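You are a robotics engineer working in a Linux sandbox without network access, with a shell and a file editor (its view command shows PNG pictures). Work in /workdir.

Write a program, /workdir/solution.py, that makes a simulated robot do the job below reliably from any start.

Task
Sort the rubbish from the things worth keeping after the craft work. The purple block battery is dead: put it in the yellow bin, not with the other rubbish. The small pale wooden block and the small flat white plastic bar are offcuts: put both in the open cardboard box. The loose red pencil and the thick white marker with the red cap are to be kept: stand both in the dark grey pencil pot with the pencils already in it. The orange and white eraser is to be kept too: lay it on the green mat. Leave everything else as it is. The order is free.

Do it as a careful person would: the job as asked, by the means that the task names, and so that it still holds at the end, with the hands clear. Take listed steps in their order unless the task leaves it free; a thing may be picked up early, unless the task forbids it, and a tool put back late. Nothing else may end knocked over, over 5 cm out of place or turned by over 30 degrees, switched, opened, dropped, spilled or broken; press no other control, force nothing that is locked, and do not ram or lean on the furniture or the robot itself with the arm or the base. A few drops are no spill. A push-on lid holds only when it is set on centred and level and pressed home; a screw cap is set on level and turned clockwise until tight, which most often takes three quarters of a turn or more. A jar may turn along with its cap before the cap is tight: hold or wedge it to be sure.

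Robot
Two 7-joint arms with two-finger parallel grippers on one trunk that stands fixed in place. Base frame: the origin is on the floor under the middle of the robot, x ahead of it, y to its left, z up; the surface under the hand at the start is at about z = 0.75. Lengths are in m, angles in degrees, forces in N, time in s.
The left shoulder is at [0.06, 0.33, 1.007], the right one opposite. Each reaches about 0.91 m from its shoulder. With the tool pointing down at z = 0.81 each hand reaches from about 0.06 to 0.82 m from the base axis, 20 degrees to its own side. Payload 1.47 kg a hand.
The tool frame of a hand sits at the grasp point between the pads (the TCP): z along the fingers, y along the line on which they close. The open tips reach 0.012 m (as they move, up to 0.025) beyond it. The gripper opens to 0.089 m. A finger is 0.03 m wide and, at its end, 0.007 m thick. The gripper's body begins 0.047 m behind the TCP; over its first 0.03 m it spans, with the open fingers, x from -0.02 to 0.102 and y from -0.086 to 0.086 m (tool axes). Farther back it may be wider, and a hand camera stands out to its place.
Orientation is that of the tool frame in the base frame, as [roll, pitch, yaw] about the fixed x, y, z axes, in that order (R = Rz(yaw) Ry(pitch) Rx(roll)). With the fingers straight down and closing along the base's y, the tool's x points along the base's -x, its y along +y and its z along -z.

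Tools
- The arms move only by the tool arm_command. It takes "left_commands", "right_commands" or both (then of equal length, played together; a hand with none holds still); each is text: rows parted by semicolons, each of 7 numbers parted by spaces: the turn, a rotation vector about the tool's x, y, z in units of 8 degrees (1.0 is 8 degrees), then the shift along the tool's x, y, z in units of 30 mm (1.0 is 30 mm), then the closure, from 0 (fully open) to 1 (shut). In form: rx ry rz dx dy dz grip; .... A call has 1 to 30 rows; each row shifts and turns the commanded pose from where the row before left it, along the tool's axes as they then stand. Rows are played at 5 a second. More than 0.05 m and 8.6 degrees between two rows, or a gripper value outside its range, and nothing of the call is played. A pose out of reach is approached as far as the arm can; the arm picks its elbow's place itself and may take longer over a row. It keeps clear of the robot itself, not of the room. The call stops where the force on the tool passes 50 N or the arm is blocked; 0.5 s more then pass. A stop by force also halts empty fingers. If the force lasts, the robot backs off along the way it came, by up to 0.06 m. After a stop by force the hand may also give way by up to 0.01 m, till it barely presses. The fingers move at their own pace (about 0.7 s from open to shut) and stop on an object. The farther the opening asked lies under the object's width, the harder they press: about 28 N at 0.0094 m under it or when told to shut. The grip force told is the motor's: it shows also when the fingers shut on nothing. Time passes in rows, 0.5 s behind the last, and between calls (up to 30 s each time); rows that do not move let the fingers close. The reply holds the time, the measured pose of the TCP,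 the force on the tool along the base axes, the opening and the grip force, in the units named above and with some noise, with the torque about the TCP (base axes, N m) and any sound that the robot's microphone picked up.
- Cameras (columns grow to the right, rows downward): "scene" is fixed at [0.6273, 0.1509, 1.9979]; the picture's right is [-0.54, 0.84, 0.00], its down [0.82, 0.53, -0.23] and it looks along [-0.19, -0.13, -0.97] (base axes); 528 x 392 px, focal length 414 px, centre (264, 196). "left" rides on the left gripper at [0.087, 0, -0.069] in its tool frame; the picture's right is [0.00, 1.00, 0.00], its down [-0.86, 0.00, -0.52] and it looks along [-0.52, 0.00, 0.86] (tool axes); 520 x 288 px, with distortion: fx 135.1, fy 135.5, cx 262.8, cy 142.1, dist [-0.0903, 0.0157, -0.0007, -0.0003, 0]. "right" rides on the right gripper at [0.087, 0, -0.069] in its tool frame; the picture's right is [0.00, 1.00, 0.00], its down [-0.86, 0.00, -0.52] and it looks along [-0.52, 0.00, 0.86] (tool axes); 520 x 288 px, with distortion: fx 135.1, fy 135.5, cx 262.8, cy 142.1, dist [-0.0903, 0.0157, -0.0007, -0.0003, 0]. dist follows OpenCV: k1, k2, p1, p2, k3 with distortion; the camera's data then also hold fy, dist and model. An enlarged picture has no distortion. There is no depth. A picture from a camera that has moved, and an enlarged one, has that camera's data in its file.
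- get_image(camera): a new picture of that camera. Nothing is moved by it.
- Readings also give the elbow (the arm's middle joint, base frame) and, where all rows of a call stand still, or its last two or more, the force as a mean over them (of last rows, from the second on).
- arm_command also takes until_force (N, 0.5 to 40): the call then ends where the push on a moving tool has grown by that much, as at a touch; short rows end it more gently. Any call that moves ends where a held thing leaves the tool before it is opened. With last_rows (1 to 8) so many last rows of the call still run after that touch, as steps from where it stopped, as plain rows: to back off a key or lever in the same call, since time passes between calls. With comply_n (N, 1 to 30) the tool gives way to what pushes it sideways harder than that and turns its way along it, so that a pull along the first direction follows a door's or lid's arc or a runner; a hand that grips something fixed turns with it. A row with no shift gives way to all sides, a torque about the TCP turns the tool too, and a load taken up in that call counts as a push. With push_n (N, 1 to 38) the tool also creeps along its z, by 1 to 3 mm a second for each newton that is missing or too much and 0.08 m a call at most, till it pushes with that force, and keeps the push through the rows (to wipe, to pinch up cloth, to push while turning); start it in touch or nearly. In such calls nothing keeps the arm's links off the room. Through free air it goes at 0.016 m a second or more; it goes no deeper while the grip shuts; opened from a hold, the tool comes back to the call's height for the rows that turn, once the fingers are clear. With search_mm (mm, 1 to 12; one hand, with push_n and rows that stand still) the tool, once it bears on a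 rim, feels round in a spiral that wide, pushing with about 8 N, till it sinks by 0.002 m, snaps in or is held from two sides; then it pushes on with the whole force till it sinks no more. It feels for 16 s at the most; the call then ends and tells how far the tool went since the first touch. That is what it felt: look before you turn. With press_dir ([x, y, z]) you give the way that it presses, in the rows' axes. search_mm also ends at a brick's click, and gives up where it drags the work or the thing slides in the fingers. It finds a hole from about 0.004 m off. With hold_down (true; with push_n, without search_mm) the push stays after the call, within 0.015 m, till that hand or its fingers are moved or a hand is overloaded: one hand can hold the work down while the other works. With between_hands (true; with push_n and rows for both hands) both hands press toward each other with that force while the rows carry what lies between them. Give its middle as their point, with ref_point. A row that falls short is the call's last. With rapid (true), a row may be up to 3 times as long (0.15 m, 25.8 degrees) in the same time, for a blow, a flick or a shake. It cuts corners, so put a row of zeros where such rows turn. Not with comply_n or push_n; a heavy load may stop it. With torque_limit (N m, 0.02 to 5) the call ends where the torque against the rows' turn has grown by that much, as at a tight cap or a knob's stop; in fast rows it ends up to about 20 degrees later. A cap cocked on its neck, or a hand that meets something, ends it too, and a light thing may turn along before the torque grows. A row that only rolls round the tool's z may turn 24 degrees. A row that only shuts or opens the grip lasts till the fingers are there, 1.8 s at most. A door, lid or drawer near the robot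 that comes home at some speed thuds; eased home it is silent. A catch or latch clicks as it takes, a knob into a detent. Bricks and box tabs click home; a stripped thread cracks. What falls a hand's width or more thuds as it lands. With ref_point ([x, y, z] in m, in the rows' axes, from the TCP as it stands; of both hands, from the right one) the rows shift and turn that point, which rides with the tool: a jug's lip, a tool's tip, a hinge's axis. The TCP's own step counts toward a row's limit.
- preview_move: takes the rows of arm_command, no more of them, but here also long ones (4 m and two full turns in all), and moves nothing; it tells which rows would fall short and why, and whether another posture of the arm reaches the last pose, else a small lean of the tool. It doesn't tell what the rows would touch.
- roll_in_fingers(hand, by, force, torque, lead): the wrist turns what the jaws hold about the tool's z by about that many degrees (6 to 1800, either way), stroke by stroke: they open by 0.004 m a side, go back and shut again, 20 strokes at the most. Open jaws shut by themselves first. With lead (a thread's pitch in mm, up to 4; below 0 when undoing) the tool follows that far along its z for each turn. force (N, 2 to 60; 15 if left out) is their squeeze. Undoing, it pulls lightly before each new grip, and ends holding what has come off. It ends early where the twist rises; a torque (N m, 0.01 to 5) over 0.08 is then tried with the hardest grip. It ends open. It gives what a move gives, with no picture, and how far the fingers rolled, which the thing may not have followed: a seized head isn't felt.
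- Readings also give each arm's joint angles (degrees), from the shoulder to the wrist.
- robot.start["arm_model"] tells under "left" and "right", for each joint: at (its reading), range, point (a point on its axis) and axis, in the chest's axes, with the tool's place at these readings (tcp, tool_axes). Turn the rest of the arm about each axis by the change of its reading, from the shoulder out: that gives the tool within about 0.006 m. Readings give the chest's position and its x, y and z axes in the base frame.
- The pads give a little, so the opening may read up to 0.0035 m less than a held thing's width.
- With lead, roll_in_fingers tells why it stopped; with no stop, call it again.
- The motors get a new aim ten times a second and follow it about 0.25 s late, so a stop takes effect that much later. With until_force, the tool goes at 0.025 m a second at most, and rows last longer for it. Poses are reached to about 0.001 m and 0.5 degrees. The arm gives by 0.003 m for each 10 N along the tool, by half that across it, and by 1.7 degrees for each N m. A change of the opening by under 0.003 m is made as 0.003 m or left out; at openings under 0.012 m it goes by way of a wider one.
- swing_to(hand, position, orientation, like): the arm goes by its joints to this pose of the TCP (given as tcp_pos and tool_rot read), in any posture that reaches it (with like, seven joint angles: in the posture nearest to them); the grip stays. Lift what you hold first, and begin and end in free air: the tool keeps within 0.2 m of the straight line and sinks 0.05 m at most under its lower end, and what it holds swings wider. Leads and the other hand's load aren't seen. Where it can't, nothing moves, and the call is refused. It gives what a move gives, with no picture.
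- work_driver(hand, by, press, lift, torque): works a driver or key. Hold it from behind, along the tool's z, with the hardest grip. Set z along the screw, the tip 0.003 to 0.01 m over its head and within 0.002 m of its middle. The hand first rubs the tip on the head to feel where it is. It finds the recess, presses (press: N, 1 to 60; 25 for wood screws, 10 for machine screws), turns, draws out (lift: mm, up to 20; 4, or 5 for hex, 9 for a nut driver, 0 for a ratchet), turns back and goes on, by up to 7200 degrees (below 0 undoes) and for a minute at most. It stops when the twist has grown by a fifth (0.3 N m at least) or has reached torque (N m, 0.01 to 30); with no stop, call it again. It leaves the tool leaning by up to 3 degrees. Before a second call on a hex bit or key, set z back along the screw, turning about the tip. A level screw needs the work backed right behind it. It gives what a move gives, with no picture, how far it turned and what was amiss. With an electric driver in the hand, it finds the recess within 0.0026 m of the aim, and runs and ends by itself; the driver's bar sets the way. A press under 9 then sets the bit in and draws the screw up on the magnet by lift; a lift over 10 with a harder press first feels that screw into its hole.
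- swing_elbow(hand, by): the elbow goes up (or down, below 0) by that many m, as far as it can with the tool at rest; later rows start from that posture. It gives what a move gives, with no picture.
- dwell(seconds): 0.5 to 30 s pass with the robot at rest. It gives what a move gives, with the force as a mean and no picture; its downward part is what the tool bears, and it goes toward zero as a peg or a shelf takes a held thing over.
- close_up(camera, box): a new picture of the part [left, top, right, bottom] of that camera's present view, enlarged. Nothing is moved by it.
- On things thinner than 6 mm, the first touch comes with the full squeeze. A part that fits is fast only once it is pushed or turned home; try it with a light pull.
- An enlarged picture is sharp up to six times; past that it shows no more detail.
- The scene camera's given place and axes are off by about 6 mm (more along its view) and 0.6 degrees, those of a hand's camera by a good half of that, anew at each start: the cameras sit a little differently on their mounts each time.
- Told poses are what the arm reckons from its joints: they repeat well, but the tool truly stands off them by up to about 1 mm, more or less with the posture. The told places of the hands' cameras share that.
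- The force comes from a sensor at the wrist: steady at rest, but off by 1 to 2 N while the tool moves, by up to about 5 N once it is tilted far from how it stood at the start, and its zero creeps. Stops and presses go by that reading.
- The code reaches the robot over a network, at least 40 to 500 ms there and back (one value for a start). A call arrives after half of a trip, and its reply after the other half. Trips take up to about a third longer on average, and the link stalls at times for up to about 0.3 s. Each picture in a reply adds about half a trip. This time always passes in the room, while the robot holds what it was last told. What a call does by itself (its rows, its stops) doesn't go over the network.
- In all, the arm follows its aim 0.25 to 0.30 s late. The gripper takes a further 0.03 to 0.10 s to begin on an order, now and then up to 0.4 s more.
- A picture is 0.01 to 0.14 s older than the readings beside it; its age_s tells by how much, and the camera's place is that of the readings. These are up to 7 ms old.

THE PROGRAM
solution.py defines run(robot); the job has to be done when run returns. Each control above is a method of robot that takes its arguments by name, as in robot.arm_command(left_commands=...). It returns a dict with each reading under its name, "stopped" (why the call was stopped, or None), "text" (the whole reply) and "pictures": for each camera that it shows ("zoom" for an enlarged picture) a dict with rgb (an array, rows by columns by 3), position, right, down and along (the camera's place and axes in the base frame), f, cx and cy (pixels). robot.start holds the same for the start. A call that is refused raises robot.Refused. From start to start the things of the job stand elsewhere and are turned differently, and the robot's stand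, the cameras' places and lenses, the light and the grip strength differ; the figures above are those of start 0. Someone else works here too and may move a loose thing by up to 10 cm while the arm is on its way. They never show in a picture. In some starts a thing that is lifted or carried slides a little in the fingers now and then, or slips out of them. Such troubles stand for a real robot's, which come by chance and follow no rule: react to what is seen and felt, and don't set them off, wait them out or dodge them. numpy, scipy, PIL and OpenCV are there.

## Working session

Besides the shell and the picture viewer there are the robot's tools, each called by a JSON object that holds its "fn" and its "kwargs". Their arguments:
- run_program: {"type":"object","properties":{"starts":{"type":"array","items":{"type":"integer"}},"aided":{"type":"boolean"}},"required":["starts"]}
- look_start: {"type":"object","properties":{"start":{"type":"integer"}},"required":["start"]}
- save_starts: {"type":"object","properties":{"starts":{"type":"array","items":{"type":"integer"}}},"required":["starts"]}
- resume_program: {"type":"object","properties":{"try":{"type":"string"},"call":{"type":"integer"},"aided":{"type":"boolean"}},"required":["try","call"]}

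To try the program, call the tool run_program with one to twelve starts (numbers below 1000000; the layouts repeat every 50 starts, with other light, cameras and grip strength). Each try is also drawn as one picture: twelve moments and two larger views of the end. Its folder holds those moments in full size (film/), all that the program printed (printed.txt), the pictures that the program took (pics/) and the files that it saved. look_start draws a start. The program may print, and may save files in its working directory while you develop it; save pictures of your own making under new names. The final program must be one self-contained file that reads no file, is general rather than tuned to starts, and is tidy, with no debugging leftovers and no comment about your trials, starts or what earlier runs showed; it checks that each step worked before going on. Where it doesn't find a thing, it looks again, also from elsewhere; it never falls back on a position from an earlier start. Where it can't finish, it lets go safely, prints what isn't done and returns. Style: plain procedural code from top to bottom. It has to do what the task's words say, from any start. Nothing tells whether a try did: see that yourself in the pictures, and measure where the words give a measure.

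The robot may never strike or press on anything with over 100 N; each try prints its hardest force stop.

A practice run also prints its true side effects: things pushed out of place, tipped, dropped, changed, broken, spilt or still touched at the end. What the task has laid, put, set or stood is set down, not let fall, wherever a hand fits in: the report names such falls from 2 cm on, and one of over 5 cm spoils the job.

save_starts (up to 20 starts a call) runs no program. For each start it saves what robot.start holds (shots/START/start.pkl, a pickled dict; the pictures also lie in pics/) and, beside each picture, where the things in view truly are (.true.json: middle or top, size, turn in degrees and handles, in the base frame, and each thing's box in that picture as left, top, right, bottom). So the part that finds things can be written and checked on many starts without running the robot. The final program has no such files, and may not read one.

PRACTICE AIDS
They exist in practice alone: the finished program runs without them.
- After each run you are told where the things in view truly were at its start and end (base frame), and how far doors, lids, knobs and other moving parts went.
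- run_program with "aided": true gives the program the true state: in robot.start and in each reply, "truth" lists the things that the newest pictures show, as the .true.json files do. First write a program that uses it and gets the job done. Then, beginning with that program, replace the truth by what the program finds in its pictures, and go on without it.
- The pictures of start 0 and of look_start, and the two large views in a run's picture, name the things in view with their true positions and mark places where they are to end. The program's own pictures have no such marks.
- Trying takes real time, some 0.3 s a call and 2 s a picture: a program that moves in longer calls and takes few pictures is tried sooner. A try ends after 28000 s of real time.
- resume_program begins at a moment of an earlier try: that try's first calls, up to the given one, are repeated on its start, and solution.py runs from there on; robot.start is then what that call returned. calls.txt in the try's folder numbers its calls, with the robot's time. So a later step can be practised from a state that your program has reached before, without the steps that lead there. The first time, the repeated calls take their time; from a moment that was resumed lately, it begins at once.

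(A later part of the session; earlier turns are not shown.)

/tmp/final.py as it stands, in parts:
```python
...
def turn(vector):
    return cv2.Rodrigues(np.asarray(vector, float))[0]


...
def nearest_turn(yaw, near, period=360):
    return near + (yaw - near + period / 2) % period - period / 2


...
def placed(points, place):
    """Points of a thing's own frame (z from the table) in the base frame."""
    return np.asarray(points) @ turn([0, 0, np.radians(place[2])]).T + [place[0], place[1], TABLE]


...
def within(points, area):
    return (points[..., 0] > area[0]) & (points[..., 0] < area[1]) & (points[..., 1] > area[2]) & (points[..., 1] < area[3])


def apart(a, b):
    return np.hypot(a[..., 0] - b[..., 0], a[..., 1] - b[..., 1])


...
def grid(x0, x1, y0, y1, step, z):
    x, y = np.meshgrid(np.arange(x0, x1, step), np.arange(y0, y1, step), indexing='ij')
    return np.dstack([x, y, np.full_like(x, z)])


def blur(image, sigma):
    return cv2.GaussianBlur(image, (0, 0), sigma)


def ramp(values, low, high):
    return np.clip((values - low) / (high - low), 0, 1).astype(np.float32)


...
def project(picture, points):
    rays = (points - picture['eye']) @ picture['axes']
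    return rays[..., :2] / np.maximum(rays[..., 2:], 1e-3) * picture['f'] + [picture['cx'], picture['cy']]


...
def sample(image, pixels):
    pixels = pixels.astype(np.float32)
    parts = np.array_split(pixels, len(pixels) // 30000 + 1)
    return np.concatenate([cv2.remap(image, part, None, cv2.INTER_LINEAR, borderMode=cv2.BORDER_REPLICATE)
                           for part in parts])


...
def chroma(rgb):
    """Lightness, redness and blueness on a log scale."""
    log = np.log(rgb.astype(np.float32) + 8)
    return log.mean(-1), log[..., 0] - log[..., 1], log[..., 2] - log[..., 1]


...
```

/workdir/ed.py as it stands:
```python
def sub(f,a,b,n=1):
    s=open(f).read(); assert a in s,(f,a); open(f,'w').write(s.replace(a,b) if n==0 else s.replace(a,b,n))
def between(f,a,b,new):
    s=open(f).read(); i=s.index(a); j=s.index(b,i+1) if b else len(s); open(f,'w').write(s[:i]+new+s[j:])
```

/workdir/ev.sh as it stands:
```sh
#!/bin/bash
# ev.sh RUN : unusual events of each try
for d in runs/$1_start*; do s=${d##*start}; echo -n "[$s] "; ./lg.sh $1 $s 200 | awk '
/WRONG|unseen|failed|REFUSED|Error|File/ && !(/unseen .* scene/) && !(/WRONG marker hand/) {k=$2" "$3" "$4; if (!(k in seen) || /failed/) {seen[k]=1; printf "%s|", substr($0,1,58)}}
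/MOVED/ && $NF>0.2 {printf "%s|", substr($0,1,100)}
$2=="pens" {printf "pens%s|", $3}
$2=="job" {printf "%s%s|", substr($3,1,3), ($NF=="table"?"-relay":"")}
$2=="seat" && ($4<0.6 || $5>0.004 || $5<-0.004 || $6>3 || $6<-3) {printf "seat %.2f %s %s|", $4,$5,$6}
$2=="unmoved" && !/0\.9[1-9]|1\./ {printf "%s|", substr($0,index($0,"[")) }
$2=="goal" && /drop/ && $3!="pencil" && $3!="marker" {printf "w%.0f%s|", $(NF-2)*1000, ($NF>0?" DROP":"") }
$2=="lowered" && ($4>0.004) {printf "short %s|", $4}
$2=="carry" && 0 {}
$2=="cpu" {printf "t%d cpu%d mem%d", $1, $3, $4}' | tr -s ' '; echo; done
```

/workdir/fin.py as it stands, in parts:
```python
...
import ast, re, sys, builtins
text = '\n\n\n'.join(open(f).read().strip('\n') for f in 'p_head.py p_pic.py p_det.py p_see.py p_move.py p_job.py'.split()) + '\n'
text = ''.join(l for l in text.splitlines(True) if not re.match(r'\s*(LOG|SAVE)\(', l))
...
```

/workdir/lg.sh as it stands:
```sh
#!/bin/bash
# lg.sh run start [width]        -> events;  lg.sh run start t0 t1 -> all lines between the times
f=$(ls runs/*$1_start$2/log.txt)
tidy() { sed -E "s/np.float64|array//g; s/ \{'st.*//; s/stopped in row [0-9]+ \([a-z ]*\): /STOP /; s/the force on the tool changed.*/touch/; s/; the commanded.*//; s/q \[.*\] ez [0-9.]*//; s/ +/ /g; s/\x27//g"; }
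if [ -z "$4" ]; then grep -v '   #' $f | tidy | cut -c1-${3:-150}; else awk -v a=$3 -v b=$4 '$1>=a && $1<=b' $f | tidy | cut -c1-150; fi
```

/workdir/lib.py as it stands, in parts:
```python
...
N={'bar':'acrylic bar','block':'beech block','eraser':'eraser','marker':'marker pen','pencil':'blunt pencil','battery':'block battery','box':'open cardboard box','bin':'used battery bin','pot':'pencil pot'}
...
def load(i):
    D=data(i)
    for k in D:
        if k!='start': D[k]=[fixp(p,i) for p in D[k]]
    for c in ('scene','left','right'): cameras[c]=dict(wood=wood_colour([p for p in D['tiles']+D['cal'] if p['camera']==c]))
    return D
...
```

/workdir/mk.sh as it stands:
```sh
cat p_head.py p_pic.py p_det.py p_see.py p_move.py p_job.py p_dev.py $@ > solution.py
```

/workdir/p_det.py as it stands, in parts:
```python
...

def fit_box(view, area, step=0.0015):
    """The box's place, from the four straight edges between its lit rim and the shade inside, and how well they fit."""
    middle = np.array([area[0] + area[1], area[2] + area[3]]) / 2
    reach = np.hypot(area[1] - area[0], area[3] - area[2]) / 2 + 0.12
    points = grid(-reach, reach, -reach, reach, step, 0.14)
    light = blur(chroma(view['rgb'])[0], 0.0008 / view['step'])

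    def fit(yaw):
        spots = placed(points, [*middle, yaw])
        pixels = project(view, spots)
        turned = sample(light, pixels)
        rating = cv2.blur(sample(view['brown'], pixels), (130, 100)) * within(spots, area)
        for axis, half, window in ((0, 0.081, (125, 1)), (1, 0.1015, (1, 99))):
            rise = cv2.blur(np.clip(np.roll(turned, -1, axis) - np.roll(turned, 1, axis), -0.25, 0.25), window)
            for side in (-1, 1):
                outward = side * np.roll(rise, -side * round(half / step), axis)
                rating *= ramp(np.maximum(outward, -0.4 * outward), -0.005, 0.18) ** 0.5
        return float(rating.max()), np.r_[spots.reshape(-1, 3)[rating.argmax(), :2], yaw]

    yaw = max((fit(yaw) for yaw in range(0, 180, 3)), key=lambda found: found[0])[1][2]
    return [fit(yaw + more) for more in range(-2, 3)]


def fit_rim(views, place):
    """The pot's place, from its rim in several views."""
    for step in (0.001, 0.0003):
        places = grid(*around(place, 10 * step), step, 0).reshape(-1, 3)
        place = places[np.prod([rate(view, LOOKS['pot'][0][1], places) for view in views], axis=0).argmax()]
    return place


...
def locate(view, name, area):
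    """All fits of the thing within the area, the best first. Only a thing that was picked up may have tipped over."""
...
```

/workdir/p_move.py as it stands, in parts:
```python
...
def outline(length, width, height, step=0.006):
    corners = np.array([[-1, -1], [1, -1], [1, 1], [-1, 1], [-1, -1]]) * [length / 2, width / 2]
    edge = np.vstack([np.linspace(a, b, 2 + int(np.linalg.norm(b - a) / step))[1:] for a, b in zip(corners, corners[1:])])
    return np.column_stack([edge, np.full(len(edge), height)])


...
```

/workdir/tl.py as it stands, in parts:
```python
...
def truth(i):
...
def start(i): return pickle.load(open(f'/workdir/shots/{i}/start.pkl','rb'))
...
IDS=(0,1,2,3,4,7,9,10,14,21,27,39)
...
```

```bash
cd /workdir; cat > t_box2.py <<'E'
from lib import *
import sys
B=pickle.load(open('/tmp/boxes.pkl','rb'))
def ratings(view,area,yaw,light,step=0.0015):
    middle = np.array([area[0] + area[1], area[2] + area[3]]) / 2
    reach = np.hypot(area[1] - area[0], area[3] - area[2]) / 2 + 0.12
    points = grid(-reach, reach, -reach, reach, step, 0.14)
    spots = placed(points, [*middle, yaw]); pixels = project(view, spots); turned = sample(light, pixels)
    base = cv2.blur(sample(view['brown'], pixels), (130, 100)) * within(spots, area)
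    R=[base.copy() for _ in range(4)]
    for axis, half, length in ((0, 0.081, 125), (1, 0.1015, 99)):
        d=np.clip(np.roll(turned, -1, axis) - np.roll(turned, 1, axis), -0.25, 0.25)
        def sides(n):
            rise=cv2.blur(d,(length//n,1)[::1-2*axis])
            for side in (-1,1):
                o=side*np.roll(rise,-side*round(half/step),axis)
                e=ramp(np.maximum(o,-0.4*o),-0.005,0.18)
                yield [np.roll(e,round((k-(n-1)/2)*length/n),1-axis) for k in range(n)]
        for s in sides(1): R[0]*=s[0]**0.5
        for s in sides(3): R[1]*=np.prod(s,0)**(0.5/3); R[2]*=np.min(s,0)**0.5
        for s in sides(5): R[3]*=np.prod(s,0)**(0.5/5)
    return spots,R
rows=[]
for tag,V,area,p in B[int(sys.argv[1])::2]:
    V['brown']=V['brown'].astype(np.float32)
    light = blur(chroma(V['rgb'])[0], 0.0008 / V['step'])
    tr=np.zeros(4); fa=np.zeros(4); tc=np.zeros(4)
    c=round(p[2]/3)*3
    for yaw in [c-3,c,c+3]+[p[2]+k for k in (-1,0,1)]+[p[2]+90+k for k in (-1,0,1)]:
        spots,R=ratings(V,area,yaw,light)
        ok=(apart(spots,p)<0.012)&(abs(yaw-p[2])<10)
        for i,r in enumerate(R):
            tr[i]=max(tr[i],(r*ok).max()); fa[i]=max(fa[i],(r*~ok).max())
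            if yaw in (c-3,c,c+3): tc[i]=max(tc[i],(r*ok).max())
    rows.append((tag,tr,tc,fa))
pickle.dump(rows,open('/tmp/rows%s.pkl'%sys.argv[1],'wb'))
E
cat > t_box3.py <<'E'
import pickle,numpy as np
np.set_printoptions(precision=2,suppress=True,linewidth=200)
rows=sum((pickle.load(open('/tmp/rows%d.pkl'%k,'rb')) for k in (0,1)),[])
for kind in 'sl':
    r=[x for x in rows if x[0][-1]==kind]
    tr,tc,fa=(np.array([x[k] for x in r]) for k in (1,2,3))
    print(kind,len(r))
    for i in range(tr.shape[1]):
        print(' v%d true low'%i,np.sort(tr[:,i])[:4],'false/true',np.sort(fa[:,i]/tr[:,i])[::-1][:5],'false/coarse',np.sort(fa[:,i]/tc[:,i])[::-1][:5],[r[k][0] for k in np.argsort(-fa[:,i]/tr[:,i])[:2]])
E
time (python t_box2.py 0 & python t_box2.py 1; wait); python t_box3.py
```

```text
s 76
 v0 true low [0.39 0.42 0.46 0.49] false/true [1.64 1.11 0.91 0.9  0.9 ] false/coarse [1.86 1.77 1.23 1.2  1.2 ] ['016/16s', '018/12s']
 v1 true low [0.31 0.35 0.35 0.37] false/true [1.19 1.19 1.05 0.93 0.8 ] false/coarse [1.71 1.67 1.43 1.41 1.29] ['016/16s', '019/3s']
 v2 true low [0.13 0.16 0.18 0.19] false/true [1.89 1.74 1.08 1.08 0.84] false/coarse [5.07 3.8  3.06 3.03 2.59] ['019/3s', '032/105s']
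 v3 true low [0.28 0.32 0.33 0.34] false/true [1.15 1.1  0.98 0.86 0.8 ] false/coarse [2.14 1.43 1.36 1.29 1.23] ['016/16s', '019/3s']
l 52
 v0 true low [0.11 0.12 0.12 0.14] false/true [1.43 1.22 1.1  1.03 0.9 ] false/coarse [1.68 1.52 1.33 1.22 1.16] ['028/70l', '015/11l']
 v1 true low [0.06 0.09 0.09 0.1 ] false/true [1.77 1.49 1.07 1.02 1.01] false/coarse [1.89 1.49 1.26 1.26 1.05] ['028/70l', '015/11l']
 v2 true low [0.02 0.04 0.05 0.06] false/true [2.27 2.12 1.74 1.36 0.92] false/coarse [2.52 2.45 2.36 2.27 1.85] ['026/60l', '028/70l']
 v3 true low [0.07 0.07 0.08 0.08] false/true [1.97 1.73 1.06 0.92 0.86] false/coarse [2.2  1.73 1.31 0.97 0.92] ['028/70l', '015/11l']
real	0m54.746s
user	1m38.797s
sys	0m6.745s
```

```bash
cd /workdir; cat > t_box4.py <<'E'
from lib import *
from PIL import Image
B=pickle.load(open('/tmp/boxes.pkl','rb'))
want=['016/16s','018/12s','019/3s','028/70l','015/11l','026/60l','030/53s','031/83l']
ims=[]
for w in want:
    for tag,V,area,p in B:
        if tag==w:
            pts=placed(grid(-.14,.14,-.16,.16,.001,.14),p); im=sample(V['rgb'],project(V,pts)).copy()
            for x,y,_ in outline(.162,.203,.14,.02): im[int((x+.14)/.001),int((y+.16)/.001)]=(0,255,0)
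            cv2.putText(im,w,(3,14),0,0.5,(255,0,0),1); ims.append(im); break
Image.fromarray(np.vstack([np.hstack(ims[:4]),np.hstack(ims[4:8])])).save('pics/boxes.png')
E
python t_box4.py
```

```text
(no output)
```

View /workdir/pics/boxes.png

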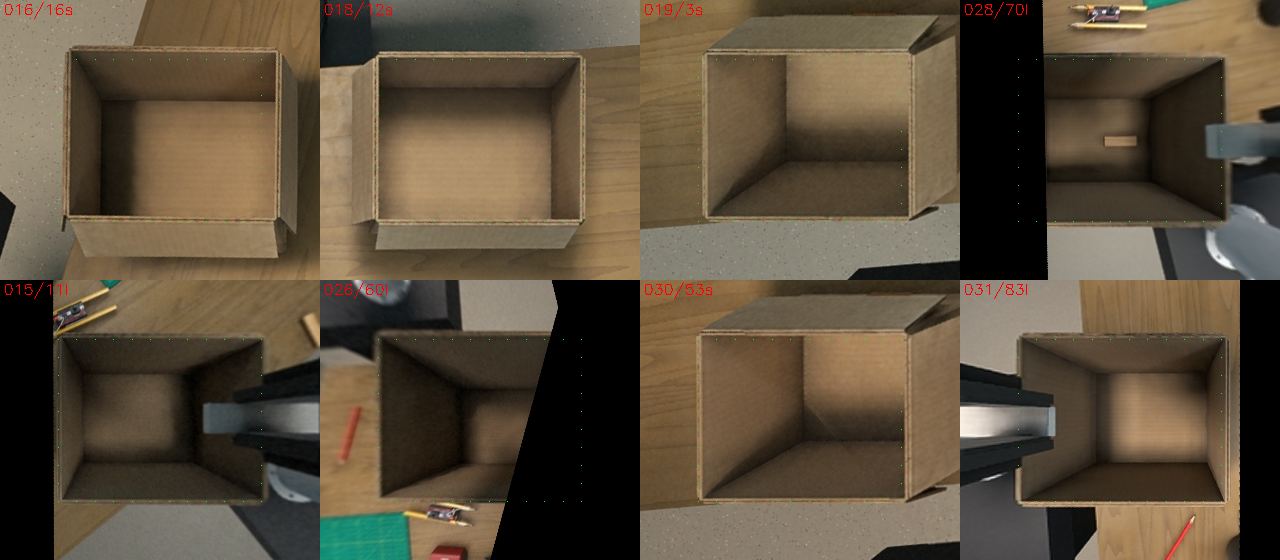

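```bash
cd /workdir; cat > t_box5.py <<'E'
from lib import *
from PIL import Image
import collections
S=collections.Counter()
for f in glob.glob('shots/*/start.pkl'):
    pass
for i in IDS:
    S[tuple(truth(i)[N['box']]['size'])]+=1
print(S)
B=pickle.load(open('/tmp/boxes.pkl','rb'))
rows=[]
for tag,V,area,p in B:
    if tag[-1]!='s': continue
    light=chroma(V['rgb'])[0]
    im=sample(light,project(V,placed(grid(-.13,.13,-.13,.13,.0005,.14),p)))
    a=im[:,260-150:260+150].mean(1); b=im[260-120:260+120].mean(0)
    prof=[a[260+162-30:260+162+40],a[260-162-39:260-162+31][::-1],b[260+203-30:260+203+40],b[260-203-39:260-203+31][::-1]]
    rows.append(np.hstack([np.r_[np.clip((q-q[30:45].mean())*200+150,0,255),[255]*2] for q in prof]))
Image.fromarray(cv2.resize(np.array(rows).astype(np.uint8),None,fx=4,fy=8,interpolation=0)).save('pics/prof.png')
E
python t_box5.py
```

```text
Counter({(0.208, 0.247, 0.14): 12})
```

View /workdir/pics/prof.png

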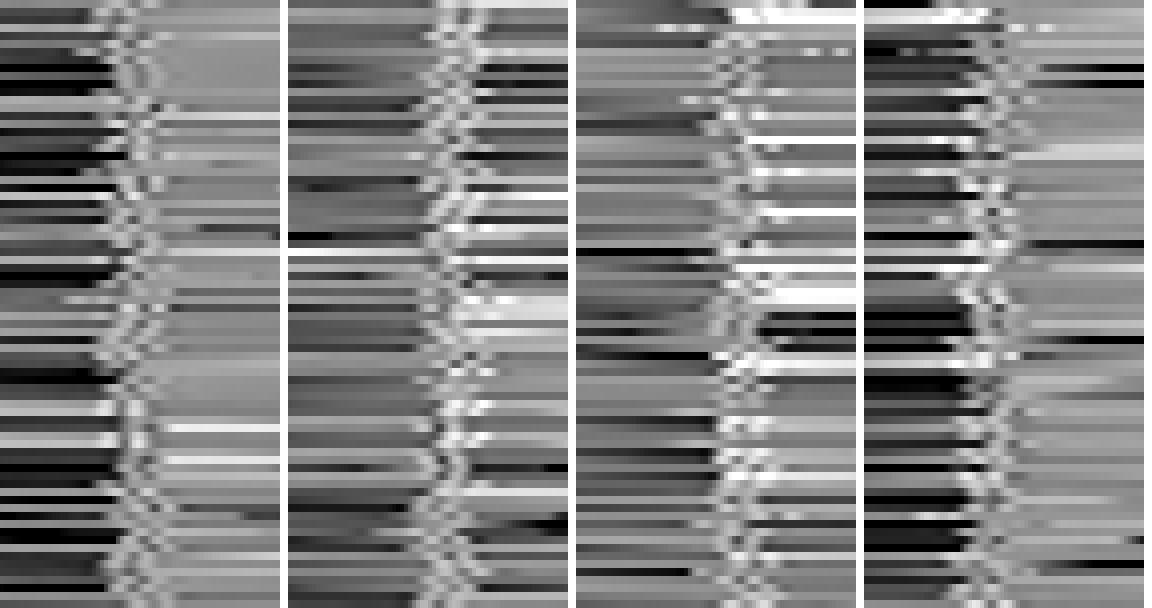

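```bash
cd /workdir; python - <<'E'
t=open('t_box2.py').read()
a=t.index("    R=[base.copy()"); b=t.index("    return spots,R")
t=t[:a]+'''    R=[base.copy() for _ in range(NV)]
    for axis, half, length in ((0, 0.081, 125), (1, 0.1015, 99)):
        along=lambda n:(n,1)[::1-2*axis]
        across=lambda n:np.ones((n,1)[::1-2*axis])
        d=np.clip(np.roll(turned, -1, axis) - np.roll(turned, 1, axis), -0.25, 0.25)
        th=np.minimum(cv2.morphologyEx(cv2.blur(turned,along(11)),cv2.MORPH_TOPHAT,across(7)),0.15)
        rise=cv2.blur(d,along(length)); ridge=cv2.blur(th,along(length))
        seg=lambda m,n=3:[np.roll(cv2.blur(m,along(length//n)),round((k-(n-1)/2)*length/n),1-axis) for k in range(n)]
        tol=lambda m,n=3:0.8*cv2.dilate(m,across(n))+0.2*m
        for side in (-1,1):
            at=lambda m,o=0:np.roll(m,-side*(round(half/step)+o),axis)
            o=side*at(rise); e=ramp(np.maximum(o,-0.4*o),-0.005,0.18)
            r=ramp(at(ridge,1),0.0,0.1)
            r3=np.prod([ramp(tol(at(m,1)),0.005,0.1)+0.02 for m in seg(th)],0)**(1/3)
            R[0]*=e**0.5
            R[1]*=tol(e)**0.5
            R[2]*=tol(r)**0.5
            R[3]*=(tol(e)*tol(r))**0.4
            R[4]*=(tol(e)*r3)**0.4
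            R[5]*=tol(e)**0.25*r3**0.5
            R[6]*=r3**0.5
'''+t[b:]
t=t.replace("np.zeros(4)","np.zeros(NV)").replace("rows=[]","rows=[]; NV=7")
open('t_box2.py','w').write(t)
E
time (python t_box2.py 0 & python t_box2.py 1; wait); python t_box3.py
```

```text
s 76
 v0 true low [0.39 0.42 0.46 0.49] false/true [1.64 1.11 0.91 0.9  0.9 ] false/coarse [1.86 1.77 1.23 1.2  1.2 ] ['016/16s', '018/12s']
 v1 true low [0.56 0.59 0.62 0.62] false/true [1.16 1.   0.91 0.79 0.77] false/coarse [1.44 1.41 1.09 1.06 1.01] ['016/16s', '018/12s']
 v2 true low [0.25 0.26 0.38 0.43] false/true [1.16 0.92 0.75 0.56 0.53] false/coarse [1.41 1.28 0.75 0.56 0.53] ['016/16s', '019/3s']
 v3 true low [0.21 0.21 0.27 0.29] false/true [1.27 0.81 0.64 0.37 0.25] false/coarse [1.73 1.05 0.72 0.41 0.31] ['016/16s', '019/3s']
 v4 true low [0.12 0.16 0.19 0.21] false/true [1.39 1.03 0.74 0.37 0.28] false/coarse [1.72 1.27 0.78 0.39 0.28] ['016/16s', '019/3s']
 v5 true low [0.11 0.12 0.18 0.18] false/true [1.4  1.07 0.8  0.42 0.37] false/coarse [1.66 1.49 0.81 0.43 0.37] ['016/16s', '019/3s']
 v6 true low [0.16 0.22 0.24 0.28] false/true [1.3  1.03 0.83 0.68 0.59] false/coarse [1.43 1.41 0.85 0.68 0.59] ['016/16s', '019/3s']
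l 52
 v0 true low [0.11 0.12 0.12 0.14] false/true [1.43 1.22 1.1  1.03 0.9 ] false/coarse [1.68 1.52 1.33 1.22 1.16] ['028/70l', '015/11l']
 v1 true low [0.11 0.12 0.14 0.19] false/true [1.35 1.1  1.09 1.05 0.86] false/coarse [1.36 1.27 1.23 1.2  1.  ] ['028/70l', '026/60l']
 v2 true low [0. 0. 0. 0.] false/true [ inf  inf  inf 9.18 1.1 ] false/coarse [ inf  inf  inf 9.18 1.38] ['028/60l', '026/60l']
 v3 true low [0. 0. 0. 0.] false/true [  inf   inf   inf 10.67  0.75] false/coarse [  inf   inf   inf 10.67  1.01] ['028/60l', '026/60l']
 v4 true low [0.01 0.01 0.01 0.01] false/true [1.5  1.25 0.86 0.84 0.78] false/coarse [1.97 1.31 1.27 1.   0.86] ['028/70l', '015/11l']
 v5 true low [0.   0.   0.01 0.01] false/true [1.96 1.44 0.88 0.81 0.8 ] false/coarse [2.61 1.53 1.28 0.94 0.9 ] ['028/70l', '015/11l']
 v6 true low [0.01 0.02 0.03 0.04] false/true [1.84 1.61 1.39 1.05 1.04] false/coarse [2.43 1.7  1.39 1.21 1.19] ['028/70l', '015/11l']
real	1m11.137s
user	2m5.455s
sys	0m6.105s
/workdir/t_box3.py:9: RuntimeWarning: divide by zero encountered in divide
  print(' v%d true low'%i,np.sort(tr[:,i])[:4],'false/true',np.sort(fa[:,i]/tr[:,i])[::-1][:5],'false/coarse',np.sort(fa[:,i]/tc[:,i])[::-1][:5],[r[k][0] for k in np.argsort(-fa[:,i]/tr[:,i])[:2]])
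```

```bash
cd /workdir; cat > t_box5.py <<'E'
from lib import *
B=pickle.load(open('/tmp/boxes.pkl','rb'))
out=[]
for tag,V,area,p in B:
    if tag[-1]!='s': continue
    light=chroma(V['rgb'])[0]
    im=sample(light,project(V,placed(grid(-.13,.13,-.13,.13,.0005,.14),p)))
    a=im[:,260-150:260+150].mean(1); b=im[260-120:260+120].mean(0)
    prof=[a[260+162-30:260+162+40],a[260-162-39:260-162+31][::-1],b[260+203-30:260+203+40],b[260-203-39:260-203+31][::-1]]
    pos=[]
    for q in prof:
        q=q.astype(np.float32)[None]; th=cv2.morphologyEx(q,cv2.MORPH_TOPHAT,np.ones((1,21)))[0]
        th=np.minimum(th,0.12); pos.append((np.convolve(th,np.hanning(17),'same').argmax()-30)*0.5)
    out.append((int(tag.split('/')[1][:-1])%50,tag[:-1],pos[0]+pos[1],pos[2]+pos[3],round(V['eye'][2],2)))
for o in sorted(out): print('%s:%.0f,%.0f'%o[1:4],end='  ')
E
python t_box5.py; grep -h "cardboard box" -A8 shots/{3,16,12,59}/pics/*scene*.true.json | tr -d ' \n' | cut -c1-600
```

```text
019/0:6,8  019/1:-14,5  030/51:4,2  019/2:12,4  030/52:8,6  019/3:5,5  030/53:4,8  019/4:8,4  030/54:8,8  015/5:6,4  023/55:6,11  032/105:6,11  014/6:4,4  023/56:8,3  019/7:6,7  014/8:8,4  024/58:10,-14  020/9:9,-11  026/59:9,4  028/59:9,4  020/10:9,2  026/60:8,2  028/60:8,2  015/11:6,2  024/61:7,6  032/111:8,8  015/12:6,4  018/12:8,4  015/13:6,8  024/63:6,-1  020/14:-1,6  026/64:13,6  028/64:13,6  020/15:7,4  016/16:6,7  024/66:5,6  030/66:5,6  017/17:5,4  032/117:5,3  016/18:7,6  024/68:6,6  018/19:9,6  018/20:4,4  026/70:7,4  028/70:3,4  020/21:4,5  016/22:-9,9  017/22:-10,8  024/72:6,8  032/122:6,7  018/23:6,4  030/73:9,4  017/24:6,8  031/74:8,2  018/25:8,8  018/26:8,4  020/27:5,8  031/77:5,5  022/28:7,4  032/128:8,5  022/29:10,6  022/30:2,6  031/80:2,8  022/31:8,5  022/32:6,4  021/33:6,8  031/83:6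,6  022/34:4,3  032/134:6,6  023/35:5,3  023/36:11,8  031/86:8,-10  023/37:5,4  023/38:14,3  021/39:-10,-15  031/89:8,3  {"time_s":0.0,"things":[{"name":"blockbattery","centre":[0.385,0.035,0.774],"size":[0.026,0.018,0.049],"yaw":95.0,"tilt":0,"foot_top_z":[0.75,0.799],"box":[278,133,287,145]},{"name":"usedbatterybin","centre":[0.387,-0.424,0.812],"size":[0.15,0.235,0.125],"yaw":-159.0,"tilt":0,"foot_top_z":[0.75,0.875],"handles":[[0.346,-0.317,0.815]],"box":[124,155,209,239]},{"name":"beechblock","centre":[0.485,0.152,0.754],"size":[0.06,0.018,0.009],"yaw":13.0,"tilt":0,"foot_top_z":[0.75,0.759],"box":[315,140,330,155]},{"name":"opencardboardbox","centre":[0.396,0.387,0.82],"size":[0.208,0.247,0.14],"yaw":175.0
```

```bash
cd /workdir; python - <<'E'
t=open('t_box2.py').read()
t=t[:t.index("rows=[]")]+'''
from PIL import Image
NV=7; ims=[]
for tag,V,area,p in B:
    if tag not in ('016/16s','019/3s','018/12s'): continue
    V['brown']=V['brown'].astype(np.float32)
    light = blur(chroma(V['rgb'])[0], 0.0008 / V['step'])
    st=0.0007
    pts=placed(grid(-.15,.15,-.15,.15,st,.14),p); im=sample(V['rgb'],project(V,pts)).copy()
    for yaws,c in (([p[2]+k for k in (-1,0,1)],(0,255,0)),([p[2]+90+k for k in (-1,0,1)],(255,0,0))):
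        best=[]
        for yaw in yaws:
            spots,R=ratings(V,area,yaw,light); best.append((R[3].max(),yaw,spots.reshape(-1,3)[R[3].argmax()]))
        r,yaw,s=max(best,key=lambda b:b[0]); print(tag,r,yaw,s,p,area)
        q=(placed(outline(.162,.203,.14,.012),[*s[:2],yaw])-[*p[:2],0])@turn([0,0,np.radians(p[2])])
        for x,y,_ in q: cv2.circle(im,(int((y+.15)/st),int((x+.15)/st)),1,c,-1)
    ims.append(im)
Image.fromarray(np.hstack(ims)).save('pics/boxes.png')
'''
open('t_box6.py','w').write(t)
E
python t_box6.py
```

```text
016/16s 0.76495475 -74.0 [0.374 0.546 0.89 ] [  0.364   0.536 -74.   ] (0.25, 0.57, 0.15, 0.7)
016/16s 0.017309276 15.0 [0.396 0.533 0.89 ] [  0.364   0.536 -74.   ] (0.25, 0.57, 0.15, 0.7)
018/12s 0.6493999 -4.0 [0.375 0.265 0.89 ] [ 0.378  0.265 -4.   ] (0.25, 0.57, 0.15, 0.7)
018/12s 0.016210357 86.0 [0.555 0.177 0.89 ] [ 0.378  0.265 -4.   ] (0.25, 0.57, 0.15, 0.7)
019/3s 0.52794915 175.0 [0.4   0.376 0.89 ] [  0.396   0.387 175.   ] (0.25, 0.57, 0.15, 0.7)
019/3s 0.012444669 265.0 [0.414 0.354 0.89 ] [  0.396   0.387 175.   ] (0.25, 0.57, 0.15, 0.7)
```

View /workdir/pics/boxes.png

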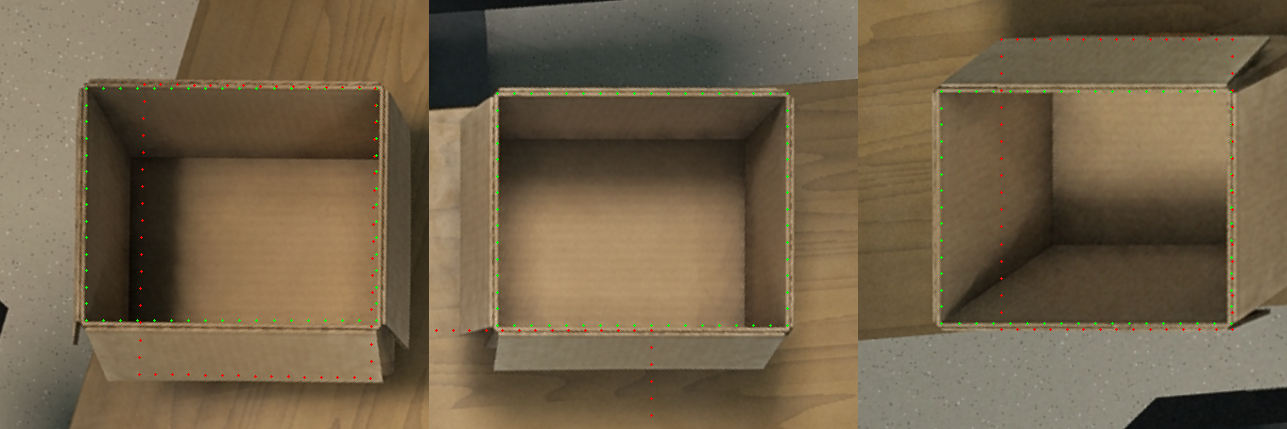

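```bash
cd /workdir; cp p_det.py bak/p_det_c3.py; python - <<'E'
from ed import *
f='p_det.py'
t=open(f).read()
a=t.index('def fit_box'); b=t.index('def fit_rim')
t=t[:a]+'''def fit_box(view, area, step=0.0015):
    """The box's place, and how well it fits: each side of the rim is a thin light line with a straight edge inside it."""
    middle = np.array([area[0] + area[1], area[2] + area[3]]) / 2
    reach = np.hypot(area[1] - area[0], area[3] - area[2]) / 2 + 0.12
    points = grid(-reach, reach, -reach, reach, step, 0.14)
    light = blur(chroma(view['rgb'])[0], 0.0008 / view['step'])

    def fit(yaw):
        spots = placed(points, [*middle, yaw])
        pixels = project(view, spots)
        turned = sample(light, pixels)
        rating = cv2.blur(sample(view['brown'], pixels), (130, 100)) * within(spots, area)
        for axis, half, length in ((0, 54, 125), (1, 68, 99)):
            window, strip, across = ((size, 1)[::1 - 2 * axis] for size in (length, 11, 7))
            rise = cv2.blur(np.clip(np.roll(turned, -1, axis) - np.roll(turned, 1, axis), -0.25, 0.25), window)
            line = cv2.morphologyEx(cv2.blur(turned, strip), cv2.MORPH_TOPHAT, np.ones(across))
            line = ramp(cv2.blur(np.minimum(line, 0.15), window), -0.002, 0.1)
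            for side in (-1, 1):
                edge = ramp(np.maximum(side * rise, -0.4 * side * rise), -0.005, 0.18)
                for sign, offset in ((edge, half), (line, half + 1)):
                    nearby = np.maximum.reduce([np.roll(sign, shift, axis) for shift in (-1, 0, 1)])
                    rating *= np.roll(0.8 * nearby + 0.2 * sign, -side * offset, axis) ** 0.3
        return float(rating.max()), np.r_[spots.reshape(-1, 3)[rating.argmax(), :2], yaw]

    yaw = max((fit(yaw) for yaw in range(0, 180, 3)), key=lambda found: found[0])[1][2]
    return [fit(yaw + more) for more in range(-2, 3)]


'''+t[b:]
open(f,'w').write(t)
E
cat > t_box7.py <<'E'
from lib import *
B=pickle.load(open('/tmp/boxes.pkl','rb'))
rows=[]
for tag,V,area,p in B[int(sys.argv[1])::2]:
    V['brown']=V['brown'].astype(np.float32)
    t0=time.process_time(); f=locate(V,'box',area)[0]
    rows.append((tag,f['rating'],f['place'],p,V['eye'],time.process_time()-t0))
pickle.dump(rows,open('/tmp/rows%s.pkl'%sys.argv[1],'wb'))
E
cat > t_box8.py <<'E'
from lib import *
rows=sum((pickle.load(open('/tmp/rows%d.pkl'%k,'rb')) for k in (0,1)),[])
for kind in 'sl':
    r=[x for x in rows if x[0][-1]==kind]
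    E=np.array([np.r_[((x[2]-x[3])*[1,1,0]@turn([0,0,np.radians(x[3][2])]))[:2]*1e3,nearest_turn(x[2][2]-x[3][2],0,180)] for x in r])
    print(kind,'time',np.mean([x[5] for x in r]),'median',np.median(E,0),'mad',np.median(abs(E-np.median(E,0)),0),'ratings',np.percentile([x[1] for x in r],[0,5,10,25,50,90]))
    for x,e in sorted(zip(r,E),key=lambda z:z[0][1]):
        if np.hypot(*(e-np.median(E,0))[:2])>4 or abs(e[2])>2 or x[1]<0.3: print('  ',x[0],'%.2f'%x[1],e.round(0),end=';')
    print()
E
(python t_box7.py 0 & python t_box7.py 1; wait); python t_box8.py
```

```text
s time 4.902266385144737 median [-1.688  3.119  0.   ] mad [1.395 1.502 0.   ] ratings [0.334 0.363 0.423 0.612 0.74  0.89 ]
   022/28s 0.36 [-2. -3.  0.];   023/36s 0.54 [-5. -0.  1.];   031/80s 0.59 [1. 6. 0.];   019/3s 0.62 [-5. 10.  0.];   028/60s 0.67 [-5. -4.  0.];   026/60s 0.68 [-5. -2.  0.];   015/12s 0.72 [-5. -4.  0.];   016/16s 0.73 [-7. 11. -1.];   023/55s 0.76 [-3.  8.  0.];   018/12s 0.77 [-3. -1.  0.];   031/74s 0.81 [ 0. 11.  0.];   018/23s 0.83 [-2. -1.  0.];   031/89s 0.83 [-1.  7.  0.];   022/34s 0.91 [-7.  2.  0.];
l time 1.4874533169615387 median [-2.508  2.257  0.   ] mad [0.948 1.085 0.   ] ratings [0.032 0.083 0.214 0.32  0.494 0.779]
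   028/60l 0.03 [ -2.  26. -74.];   026/60l 0.05 [-4. -0.  0.];   015/11l 0.05 [  0. -30.   1.];   028/70l 0.11 [-14.   6. -87.];   017/17l 0.19 [-3.  2.  0.];   019/3l 0.21 [-4. 10.  1.];   018/12l 0.23 [-2. -4.  0.];   016/16l 0.27 [-3.  3.  0.];   015/12l 0.28 [-5. -2.  1.];   016/18l 0.29 [-1.  1.  0.];
```

```bash
cd /workdir; sh mk.sh; python fin.py /tmp/final.py; df -h /workdir | tail -1; rm -f /tmp/boxes.pkl
```

```text
unused in top_view {'values'}
1657 lines, longest 125
/dev/vda        252G   12G   70G  15% /
```

{"fn": "run_program", "kwargs": {"starts": [105,134,100,107,113,119], "aided": true}}

```text
start 105: the program ran to its end; ended at 626 s after 308 calls; force stops 0; side effects: none; picture: runs/033_start105/film.png
truly, at the start (base frame, m): block battery middle [0.31, -0.045, 0.774], turned -114.0 degrees; used battery bin middle [0.364, -0.331, 0.812], turned 55.0 degrees; beech block middle [0.379, -0.052, 0.754], turned 177.0 degrees; open cardboard box middle [0.372, 0.376, 0.82], turned -79.0 degrees; acrylic bar middle [0.65, 0.25, 0.755], turned -90.0 degrees; eraser middle [0.371, -0.132, 0.756], turned 86.0 degrees; craft mat middle [0.816, 0.05, 0.751], turned -90.0 degrees; blunt pencil middle [0.315, 0.159, 0.753], turned -9.0 degrees; pencil pot middle [0.53, 0.1, 0.797], turned -90.0 degrees; marker pen middle [0.512, -0.059, 0.759], turned 84.0 degrees; pencil middle [0.518, 0.117, 0.831], turned 153.0 degrees; pencil middle [0.526, 0.082, 0.828], turned -76.0 degrees; pencil middle [0.517, 0.097, 0.82], turned -132.0 degrees; pencil middle [0.535, 0.115, 0.825], turned 107.0 degrees; pencil middle [0.545, 0.088, 0.83], turned -13.0 degrees; pencil middle [0.55, 0.102, 0.83], turned 38.0 degrees
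truly, at the end (base frame, m): block battery middle [0.376, -0.315, 0.778], turned -126.0 degrees; used battery bin middle [0.364, -0.331, 0.813], turned 55.0 degrees; beech block middle [0.416, 0.386, 0.76], turned 26.0 degrees; open cardboard box middle [0.372, 0.376, 0.82], turned -79.0 degrees; acrylic bar middle [0.338, 0.371, 0.758], turned 11.0 degrees; eraser middle [0.659, 0.28, 0.759], turned 45.0 degrees; craft mat middle [0.816, 0.05, 0.751], turned -90.0 degrees; blunt pencil middle [0.539, 0.077, 0.823], turned 135.0 degrees; pencil pot middle [0.532, 0.101, 0.797], turned -93.0 degrees; marker pen middle [0.551, 0.114, 0.822], turned 117.0 degrees
truly, parts that move: shavings drawer slides from 0 (shut) to 48 (open) mm: -0 at the start, -0 to -0 on the way, -0 at the end; glue gun trigger slides from 0 (shut) to 10 (open) mm: -0 at the start, -0 to -0 on the way, -0 at the end

start 134: the program ran to its end; ended at 551 s after 281 calls; force stops 0; side effects: none; picture: runs/033_start134/film.png
truly, at the start (base frame, m): block battery middle [0.222, 0.079, 0.774], turned -109.0 degrees; used battery bin middle [0.33, -0.387, 0.812], turned 75.0 degrees; beech block middle [0.413, 0.225, 0.754], turned -21.0 degrees; open cardboard box middle [0.334, 0.48, 0.82], turned 108.0 degrees; acrylic bar middle [0.6, 0.3, 0.755], turned -90.0 degrees; eraser middle [0.311, -0.041, 0.756], turned -52.0 degrees; craft mat middle [0.766, 0.1, 0.751], turned -90.0 degrees; blunt pencil middle [0.269, 0.175, 0.753], turned -70.0 degrees; pencil pot middle [0.48, 0.15, 0.797], turned -90.0 degrees; marker pen middle [0.372, 0.076, 0.759], turned -79.0 degrees; pencil middle [0.468, 0.167, 0.831], turned 153.0 degrees; pencil middle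 [0.485, 0.165, 0.825], turned 107.0 degrees; pencil middle [0.5, 0.152, 0.83], turned 38.0 degrees; pencil middle [0.467, 0.147, 0.82], turned -132.0 degrees; pencil middle [0.476, 0.132, 0.828], turned -76.0 degrees; pencil middle [0.495, 0.138, 0.83], turned -13.0 degrees
truly, at the end (base frame, m): block battery middle [0.337, -0.369, 0.778], turned -106.0 degrees; used battery bin middle [0.33, -0.387, 0.812], turned 75.0 degrees; beech block middle [0.377, 0.493, 0.76], turned 18.0 degrees; open cardboard box middle [0.334, 0.48, 0.82], turned 108.0 degrees; acrylic bar middle [0.295, 0.466, 0.758], turned 18.0 degrees; eraser middle [0.61, 0.328, 0.759], turned -45.0 degrees; craft mat middle [0.766, 0.1, 0.751], turned -90.0 degrees; blunt pencil middle [0.499, 0.167, 0.823], turned 40.0 degrees; pencil pot middle [0.48, 0.15, 0.797], turned -90.0 degrees; marker pen middle [0.46, 0.158, 0.822], turned -152.0 degrees
truly, parts that move: shavings drawer slides from 0 (shut) to 48 (open) mm: -0 at the start, -0 to -0 on the way, -0 at the end; tester button slides from 0 (shut) to 2 (open) mm: -0 at the start, -0 to -0 on the way, -0 at the end; glue gun trigger slides from 0 (shut) to 10 (open) mm: -0 at the start, -0 to -0 on the way, -0 at the end

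start 100: the program ran to its end; ended at 735 s after 355 calls; force stops 0; side effects: acrylic bar was dropped, not set down; acrylic bar was let fall 16 cm into its place; picture: runs/033_start100/film.png
truly, at the start (base frame, m): block battery middle [0.459, 0.0, 0.774], turned 153.0 degrees; used battery bin middle [0.366, -0.356, 0.812], turned -122.0 degrees; beech block middle [0.3, -0.09, 0.754], turned 48.0 degrees; open cardboard box middle [0.412, 0.487, 0.82], turned -88.0 degrees; acrylic bar middle [0.65, 0.25, 0.755], turned -90.0 degrees; eraser middle [0.392, -0.019, 0.756], turned -90.0 degrees; craft mat middle [0.816, 0.05, 0.751], turned -90.0 degrees; blunt pencil middle [0.38, 0.158, 0.753], turned 147.0 degrees; pencil pot middle [0.53, 0.1, 0.797], turned -90.0 degrees; marker pen middle [0.517, -0.114, 0.759], turned 123.0 degrees; pencil middle [0.526, 0.082, 0.828], turned -76.0 degrees; pencil middle [0.545, 0.088, 0.83], turned -13.0 degrees; pencil middle [0.517, 0.097, 0.82], turned -132.0 degrees; pencil middle [0.518, 0.117, 0.831], turned 153.0 degrees; pencil middle [0.55, 0.102, 0.83], turned 38.0 degrees; pencil middle [0.535, 0.115, 0.825], turned 107.0 degrees
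truly, at the end (base frame, m): block battery middle [0.356, -0.372, 0.778], turned 148.0 degrees; used battery bin middle [0.366, -0.356, 0.812], turned -122.0 degrees; beech block middle [0.378, 0.486, 0.76], turned -179.0 degrees; open cardboard box middle [0.412, 0.487, 0.82], turned -88.0 degrees; acrylic bar middle [0.454, 0.475, 0.758], turned 73.0 degrees; eraser middle [0.661, 0.282, 0.759], turned -90.0 degrees; craft mat middle [0.816, 0.05, 0.751], turned -90.0 degrees; blunt pencil middle [0.508, 0.109, 0.823], turned -119.0 degrees; pencil pot middle [0.531, 0.1, 0.797], turned -92.0 degrees; marker pen middle [0.549, 0.115, 0.822], turned 113.0 degrees
truly, parts that move: shavings drawer slides from 0 (shut) to 48 (open) mm: -0 at the start, -0 to -0 on the way, -0 at the end; glue gun trigger slides from 0 (shut) to 10 (open) mm: -0 at the start, -0 to -0 on the way, -0 at the end

start 107: the program ran to its end; ended at 584 s after 257 calls; force stops 0; side effects: none; picture: runs/033_start107/film.png
truly, at the start (base frame, m): block battery middle [0.512, -0.183, 0.774], turned 63.0 degrees; used battery bin middle [0.421, -0.397, 0.812], turned -68.0 degrees; beech block middle [0.535, -0.101, 0.754], turned 77.0 degrees; open cardboard box middle [0.417, 0.257, 0.82], turned -93.0 degrees; acrylic bar middle [0.7, 0.2, 0.755], turned -90.0 degrees; eraser middle [0.468, -0.015, 0.756], turned 176.0 degrees; craft mat middle [0.866, 0.0, 0.751], turned -90.0 degrees; blunt pencil middle [0.392, -0.202, 0.753], turned -21.0 degrees; pencil pot middle [0.58, 0.05, 0.797], turned -90.0 degrees; marker pen middle [0.441, -0.09, 0.759], turned 150.0 degrees; pencil middle [0.568, 0.067, 0.831], turned 153.0 degrees; pencil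 middle [0.576, 0.032, 0.828], turned -76.0 degrees; pencil middle [0.567, 0.047, 0.82], turned -132.0 degrees; pencil middle [0.595, 0.038, 0.83], turned -13.0 degrees; pencil middle [0.585, 0.065, 0.825], turned 107.0 degrees; pencil middle [0.6, 0.052, 0.83], turned 38.0 degrees
truly, at the end (base frame, m): block battery middle [0.429, -0.416, 0.778], turned -68.0 degrees; used battery bin middle [0.421, -0.397, 0.812], turned -68.0 degrees; beech block middle [0.451, 0.257, 0.76], turned 12.0 degrees; open cardboard box middle [0.417, 0.257, 0.82], turned -93.0 degrees; acrylic bar middle [0.38, 0.261, 0.758], turned -3.0 degrees; eraser middle [0.71, 0.228, 0.759], turned -90.0 degrees; craft mat middle [0.866, 0.0, 0.751], turned -90.0 degrees; blunt pencil middle [0.588, 0.026, 0.823], turned 128.0 degrees; pencil pot middle [0.581, 0.05, 0.797], turned -91.0 degrees; marker pen middle [0.598, 0.063, 0.822], turned 163.0 degrees
truly, parts that move: shavings drawer slides from 0 (shut) to 48 (open) mm: -0 at the start, -0 to -0 on the way, -0 at the end; tester button slides from 0 (shut) to 2 (open) mm: -0 at the start, -0 to -0 on the way, -0 at the end; glue gun trigger slides from 0 (shut) to 10 (open) mm: -0 at the start, -0 to -0 on the way, -0 at the end

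start 113: the program ran to its end; ended at 589 s after 269 calls; force stops 0; side effects: none; picture: runs/033_start113/film.png
truly, at the start (base frame, m): block battery middle [0.339, -0.096, 0.774], turned 46.0 degrees; used battery bin middle [0.306, -0.368, 0.812], turned -82.0 degrees; beech block middle [0.385, 0.17, 0.754], turned 55.0 degrees; open cardboard box middle [0.308, 0.463, 0.82], turned -165.0 degrees; acrylic bar middle [0.6, 0.25, 0.755], turned -90.0 degrees; eraser middle [0.263, -0.064, 0.756], turned -87.0 degrees; craft mat middle [0.766, 0.05, 0.751], turned -90.0 degrees; blunt pencil middle [0.341, 0.076, 0.753], turned -135.0 degrees; pencil pot middle [0.48, 0.1, 0.797], turned -90.0 degrees; marker pen middle [0.469, -0.067, 0.759], turned -113.0 degrees; pencil middle [0.468, 0.117, 0.831], turned 153.0 degrees; pencil middle [0.485, 0.115, 0.825], turned 107.0 degrees; pencil middle [0.476, 0.082, 0.828], turned -76.0 degrees; pencil middle [0.467, 0.097, 0.82], turned -132.0 degrees; pencil middle [0.5, 0.102, 0.83], turned 38.0 degrees; pencil middle [0.495, 0.088, 0.83], turned -13.0 degrees
truly, at the end (base frame, m): block battery middle [0.332, -0.365, 0.778], turned -158.0 degrees; used battery bin middle [0.306, -0.368, 0.812], turned -82.0 degrees; beech block middle [0.323, 0.423, 0.76], turned 105.0 degrees; open cardboard box middle [0.308, 0.463, 0.82], turned -165.0 degrees; acrylic bar middle [0.303, 0.5, 0.758], turned -75.0 degrees; eraser middle [0.61, 0.279, 0.759], turned -45.0 degrees; craft mat middle [0.766, 0.05, 0.751], turned -90.0 degrees; blunt pencil middle [0.459, 0.111, 0.823], turned -58.0 degrees; pencil pot middle [0.481, 0.101, 0.797], turned -91.0 degrees; marker pen middle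 [0.497, 0.115, 0.824], turned -35.0 degrees
truly, parts that move: shavings drawer slides from 0 (shut) to 48 (open) mm: -0 at the start, -0 to -0 on the way, -0 at the end; glue gun trigger slides from 0 (shut) to 10 (open) mm: -0 at the start, -0 to -0 on the way, -0 at the end; tester button slides from 0 (shut) to 2 (open) mm: -0 at the start, -0 to -0 on the way, -0 at the end

start 119: the program ran to its end; ended at 657 s after 296 calls; force stops 0; side effects: none; picture: runs/033_start119/film.png
truly, at the start (base frame, m): block battery middle [0.461, -0.017, 0.774], turned 55.0 degrees; used battery bin middle [0.356, -0.495, 0.812], turned -13.0 degrees; beech block middle [0.519, -0.045, 0.754], turned -27.0 degrees; open cardboard box middle [0.394, 0.392, 0.82], turned -17.0 degrees; acrylic bar middle [0.65, 0.25, 0.755], turned -90.0 degrees; eraser middle [0.353, -0.088, 0.756], turned -22.0 degrees; craft mat middle [0.816, 0.05, 0.751], turned -90.0 degrees; blunt pencil middle [0.309, 0.053, 0.753], turned -80.0 degrees; pencil pot middle [0.53, 0.1, 0.797], turned -90.0 degrees; marker pen middle [0.381, -0.274, 0.759], turned -112.0 degrees; pencil middle [0.518, 0.117, 0.831], turned 153.0 degrees; pencil middle [0.526, 0.082, 0.828], turned -76.0 degrees; pencil middle [0.545, 0.088, 0.83], turned -13.0 degrees; pencil middle [0.517, 0.097, 0.82], turned -132.0 degrees; pencil middle [0.535, 0.115, 0.825], turned 107.0 degrees; pencil middle [0.55, 0.102, 0.83], turned 38.0 degrees
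truly, at the end (base frame, m): block battery middle [0.375, -0.501, 0.778], turned 77.0 degrees; used battery bin middle [0.356, -0.495, 0.812], turned -13.0 degrees; beech block middle [0.405, 0.431, 0.76], turned -106.0 degrees; open cardboard box middle [0.395, 0.392, 0.82], turned -17.0 degrees; acrylic bar middle [0.382, 0.355, 0.758], turned 74.0 degrees; eraser middle [0.659, 0.279, 0.759], turned 0.0 degrees; craft mat middle [0.816, 0.05, 0.751], turned -90.0 degrees; blunt pencil middle [0.514, 0.083, 0.823], turned -53.0 degrees; pencil pot middle [0.531, 0.1, 0.797], turned -90.0 degrees; marker pen middle [0.547, 0.115, 0.821], turned 51.0 degrees
truly, parts that move: shavings drawer slides from 0 (shut) to 48 (open) mm: -0 at the start, -0 to -0 on the way, -0 at the end; tester button slides from 0 (shut) to 2 (open) mm: -0 at the start, -0 to -0 on the way, -0 at the end
```

```bash
cd /workdir; ./ev.sh 033
```

```text
[100] pens6|bat|w28|bar|w27| 212.5 deliver failed bar 0.0|blo|w27|era|mar| 402.6 deliver failed marker 0.0|pens6|mar| 477.2 deliver failed marker 0.0|pens6|mar|pens7|pen-relay|pen|pens7|t724 cpu377 mem328
[105] pens6|bat|w30|bar|w27|blo|w19| 278.0 WRONG block hand 0.93 [ 2.6 1.6 -1.3]|era|mar-relay|mar|pens7|pen-relay|pen|pens7|t615 cpu228 mem316
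[107] pens6|bat|w30|bar|w27|blo|w17|era|mar|pens7|pen-relay|pen|pens8|t582 cpu282 mem295
[113] pens6|bat|w14|bar|[0. 0.83 0.49]|w26|blo|w27|era|mar-relay|mar|pens7|pen|pens7|t577 cpu244 mem298
[119] pens6|bat|w30|bar|[0. 0.88 0.86]|w27|blo|w25|short 0.0087|era|mar-relay|mar| 427.5 deliver failed marker 0.0|pens6|mar|pens7|pen|pens7|t647 cpu217 mem303
[134] pens6| 113.3 unseen battery hand|bat|w29|bar|[0. 0.89]|w27|blo|w18|era|mar|pens8|pen| 491.8 unseen pot hand|pens8|t540 cpu172 mem306
```

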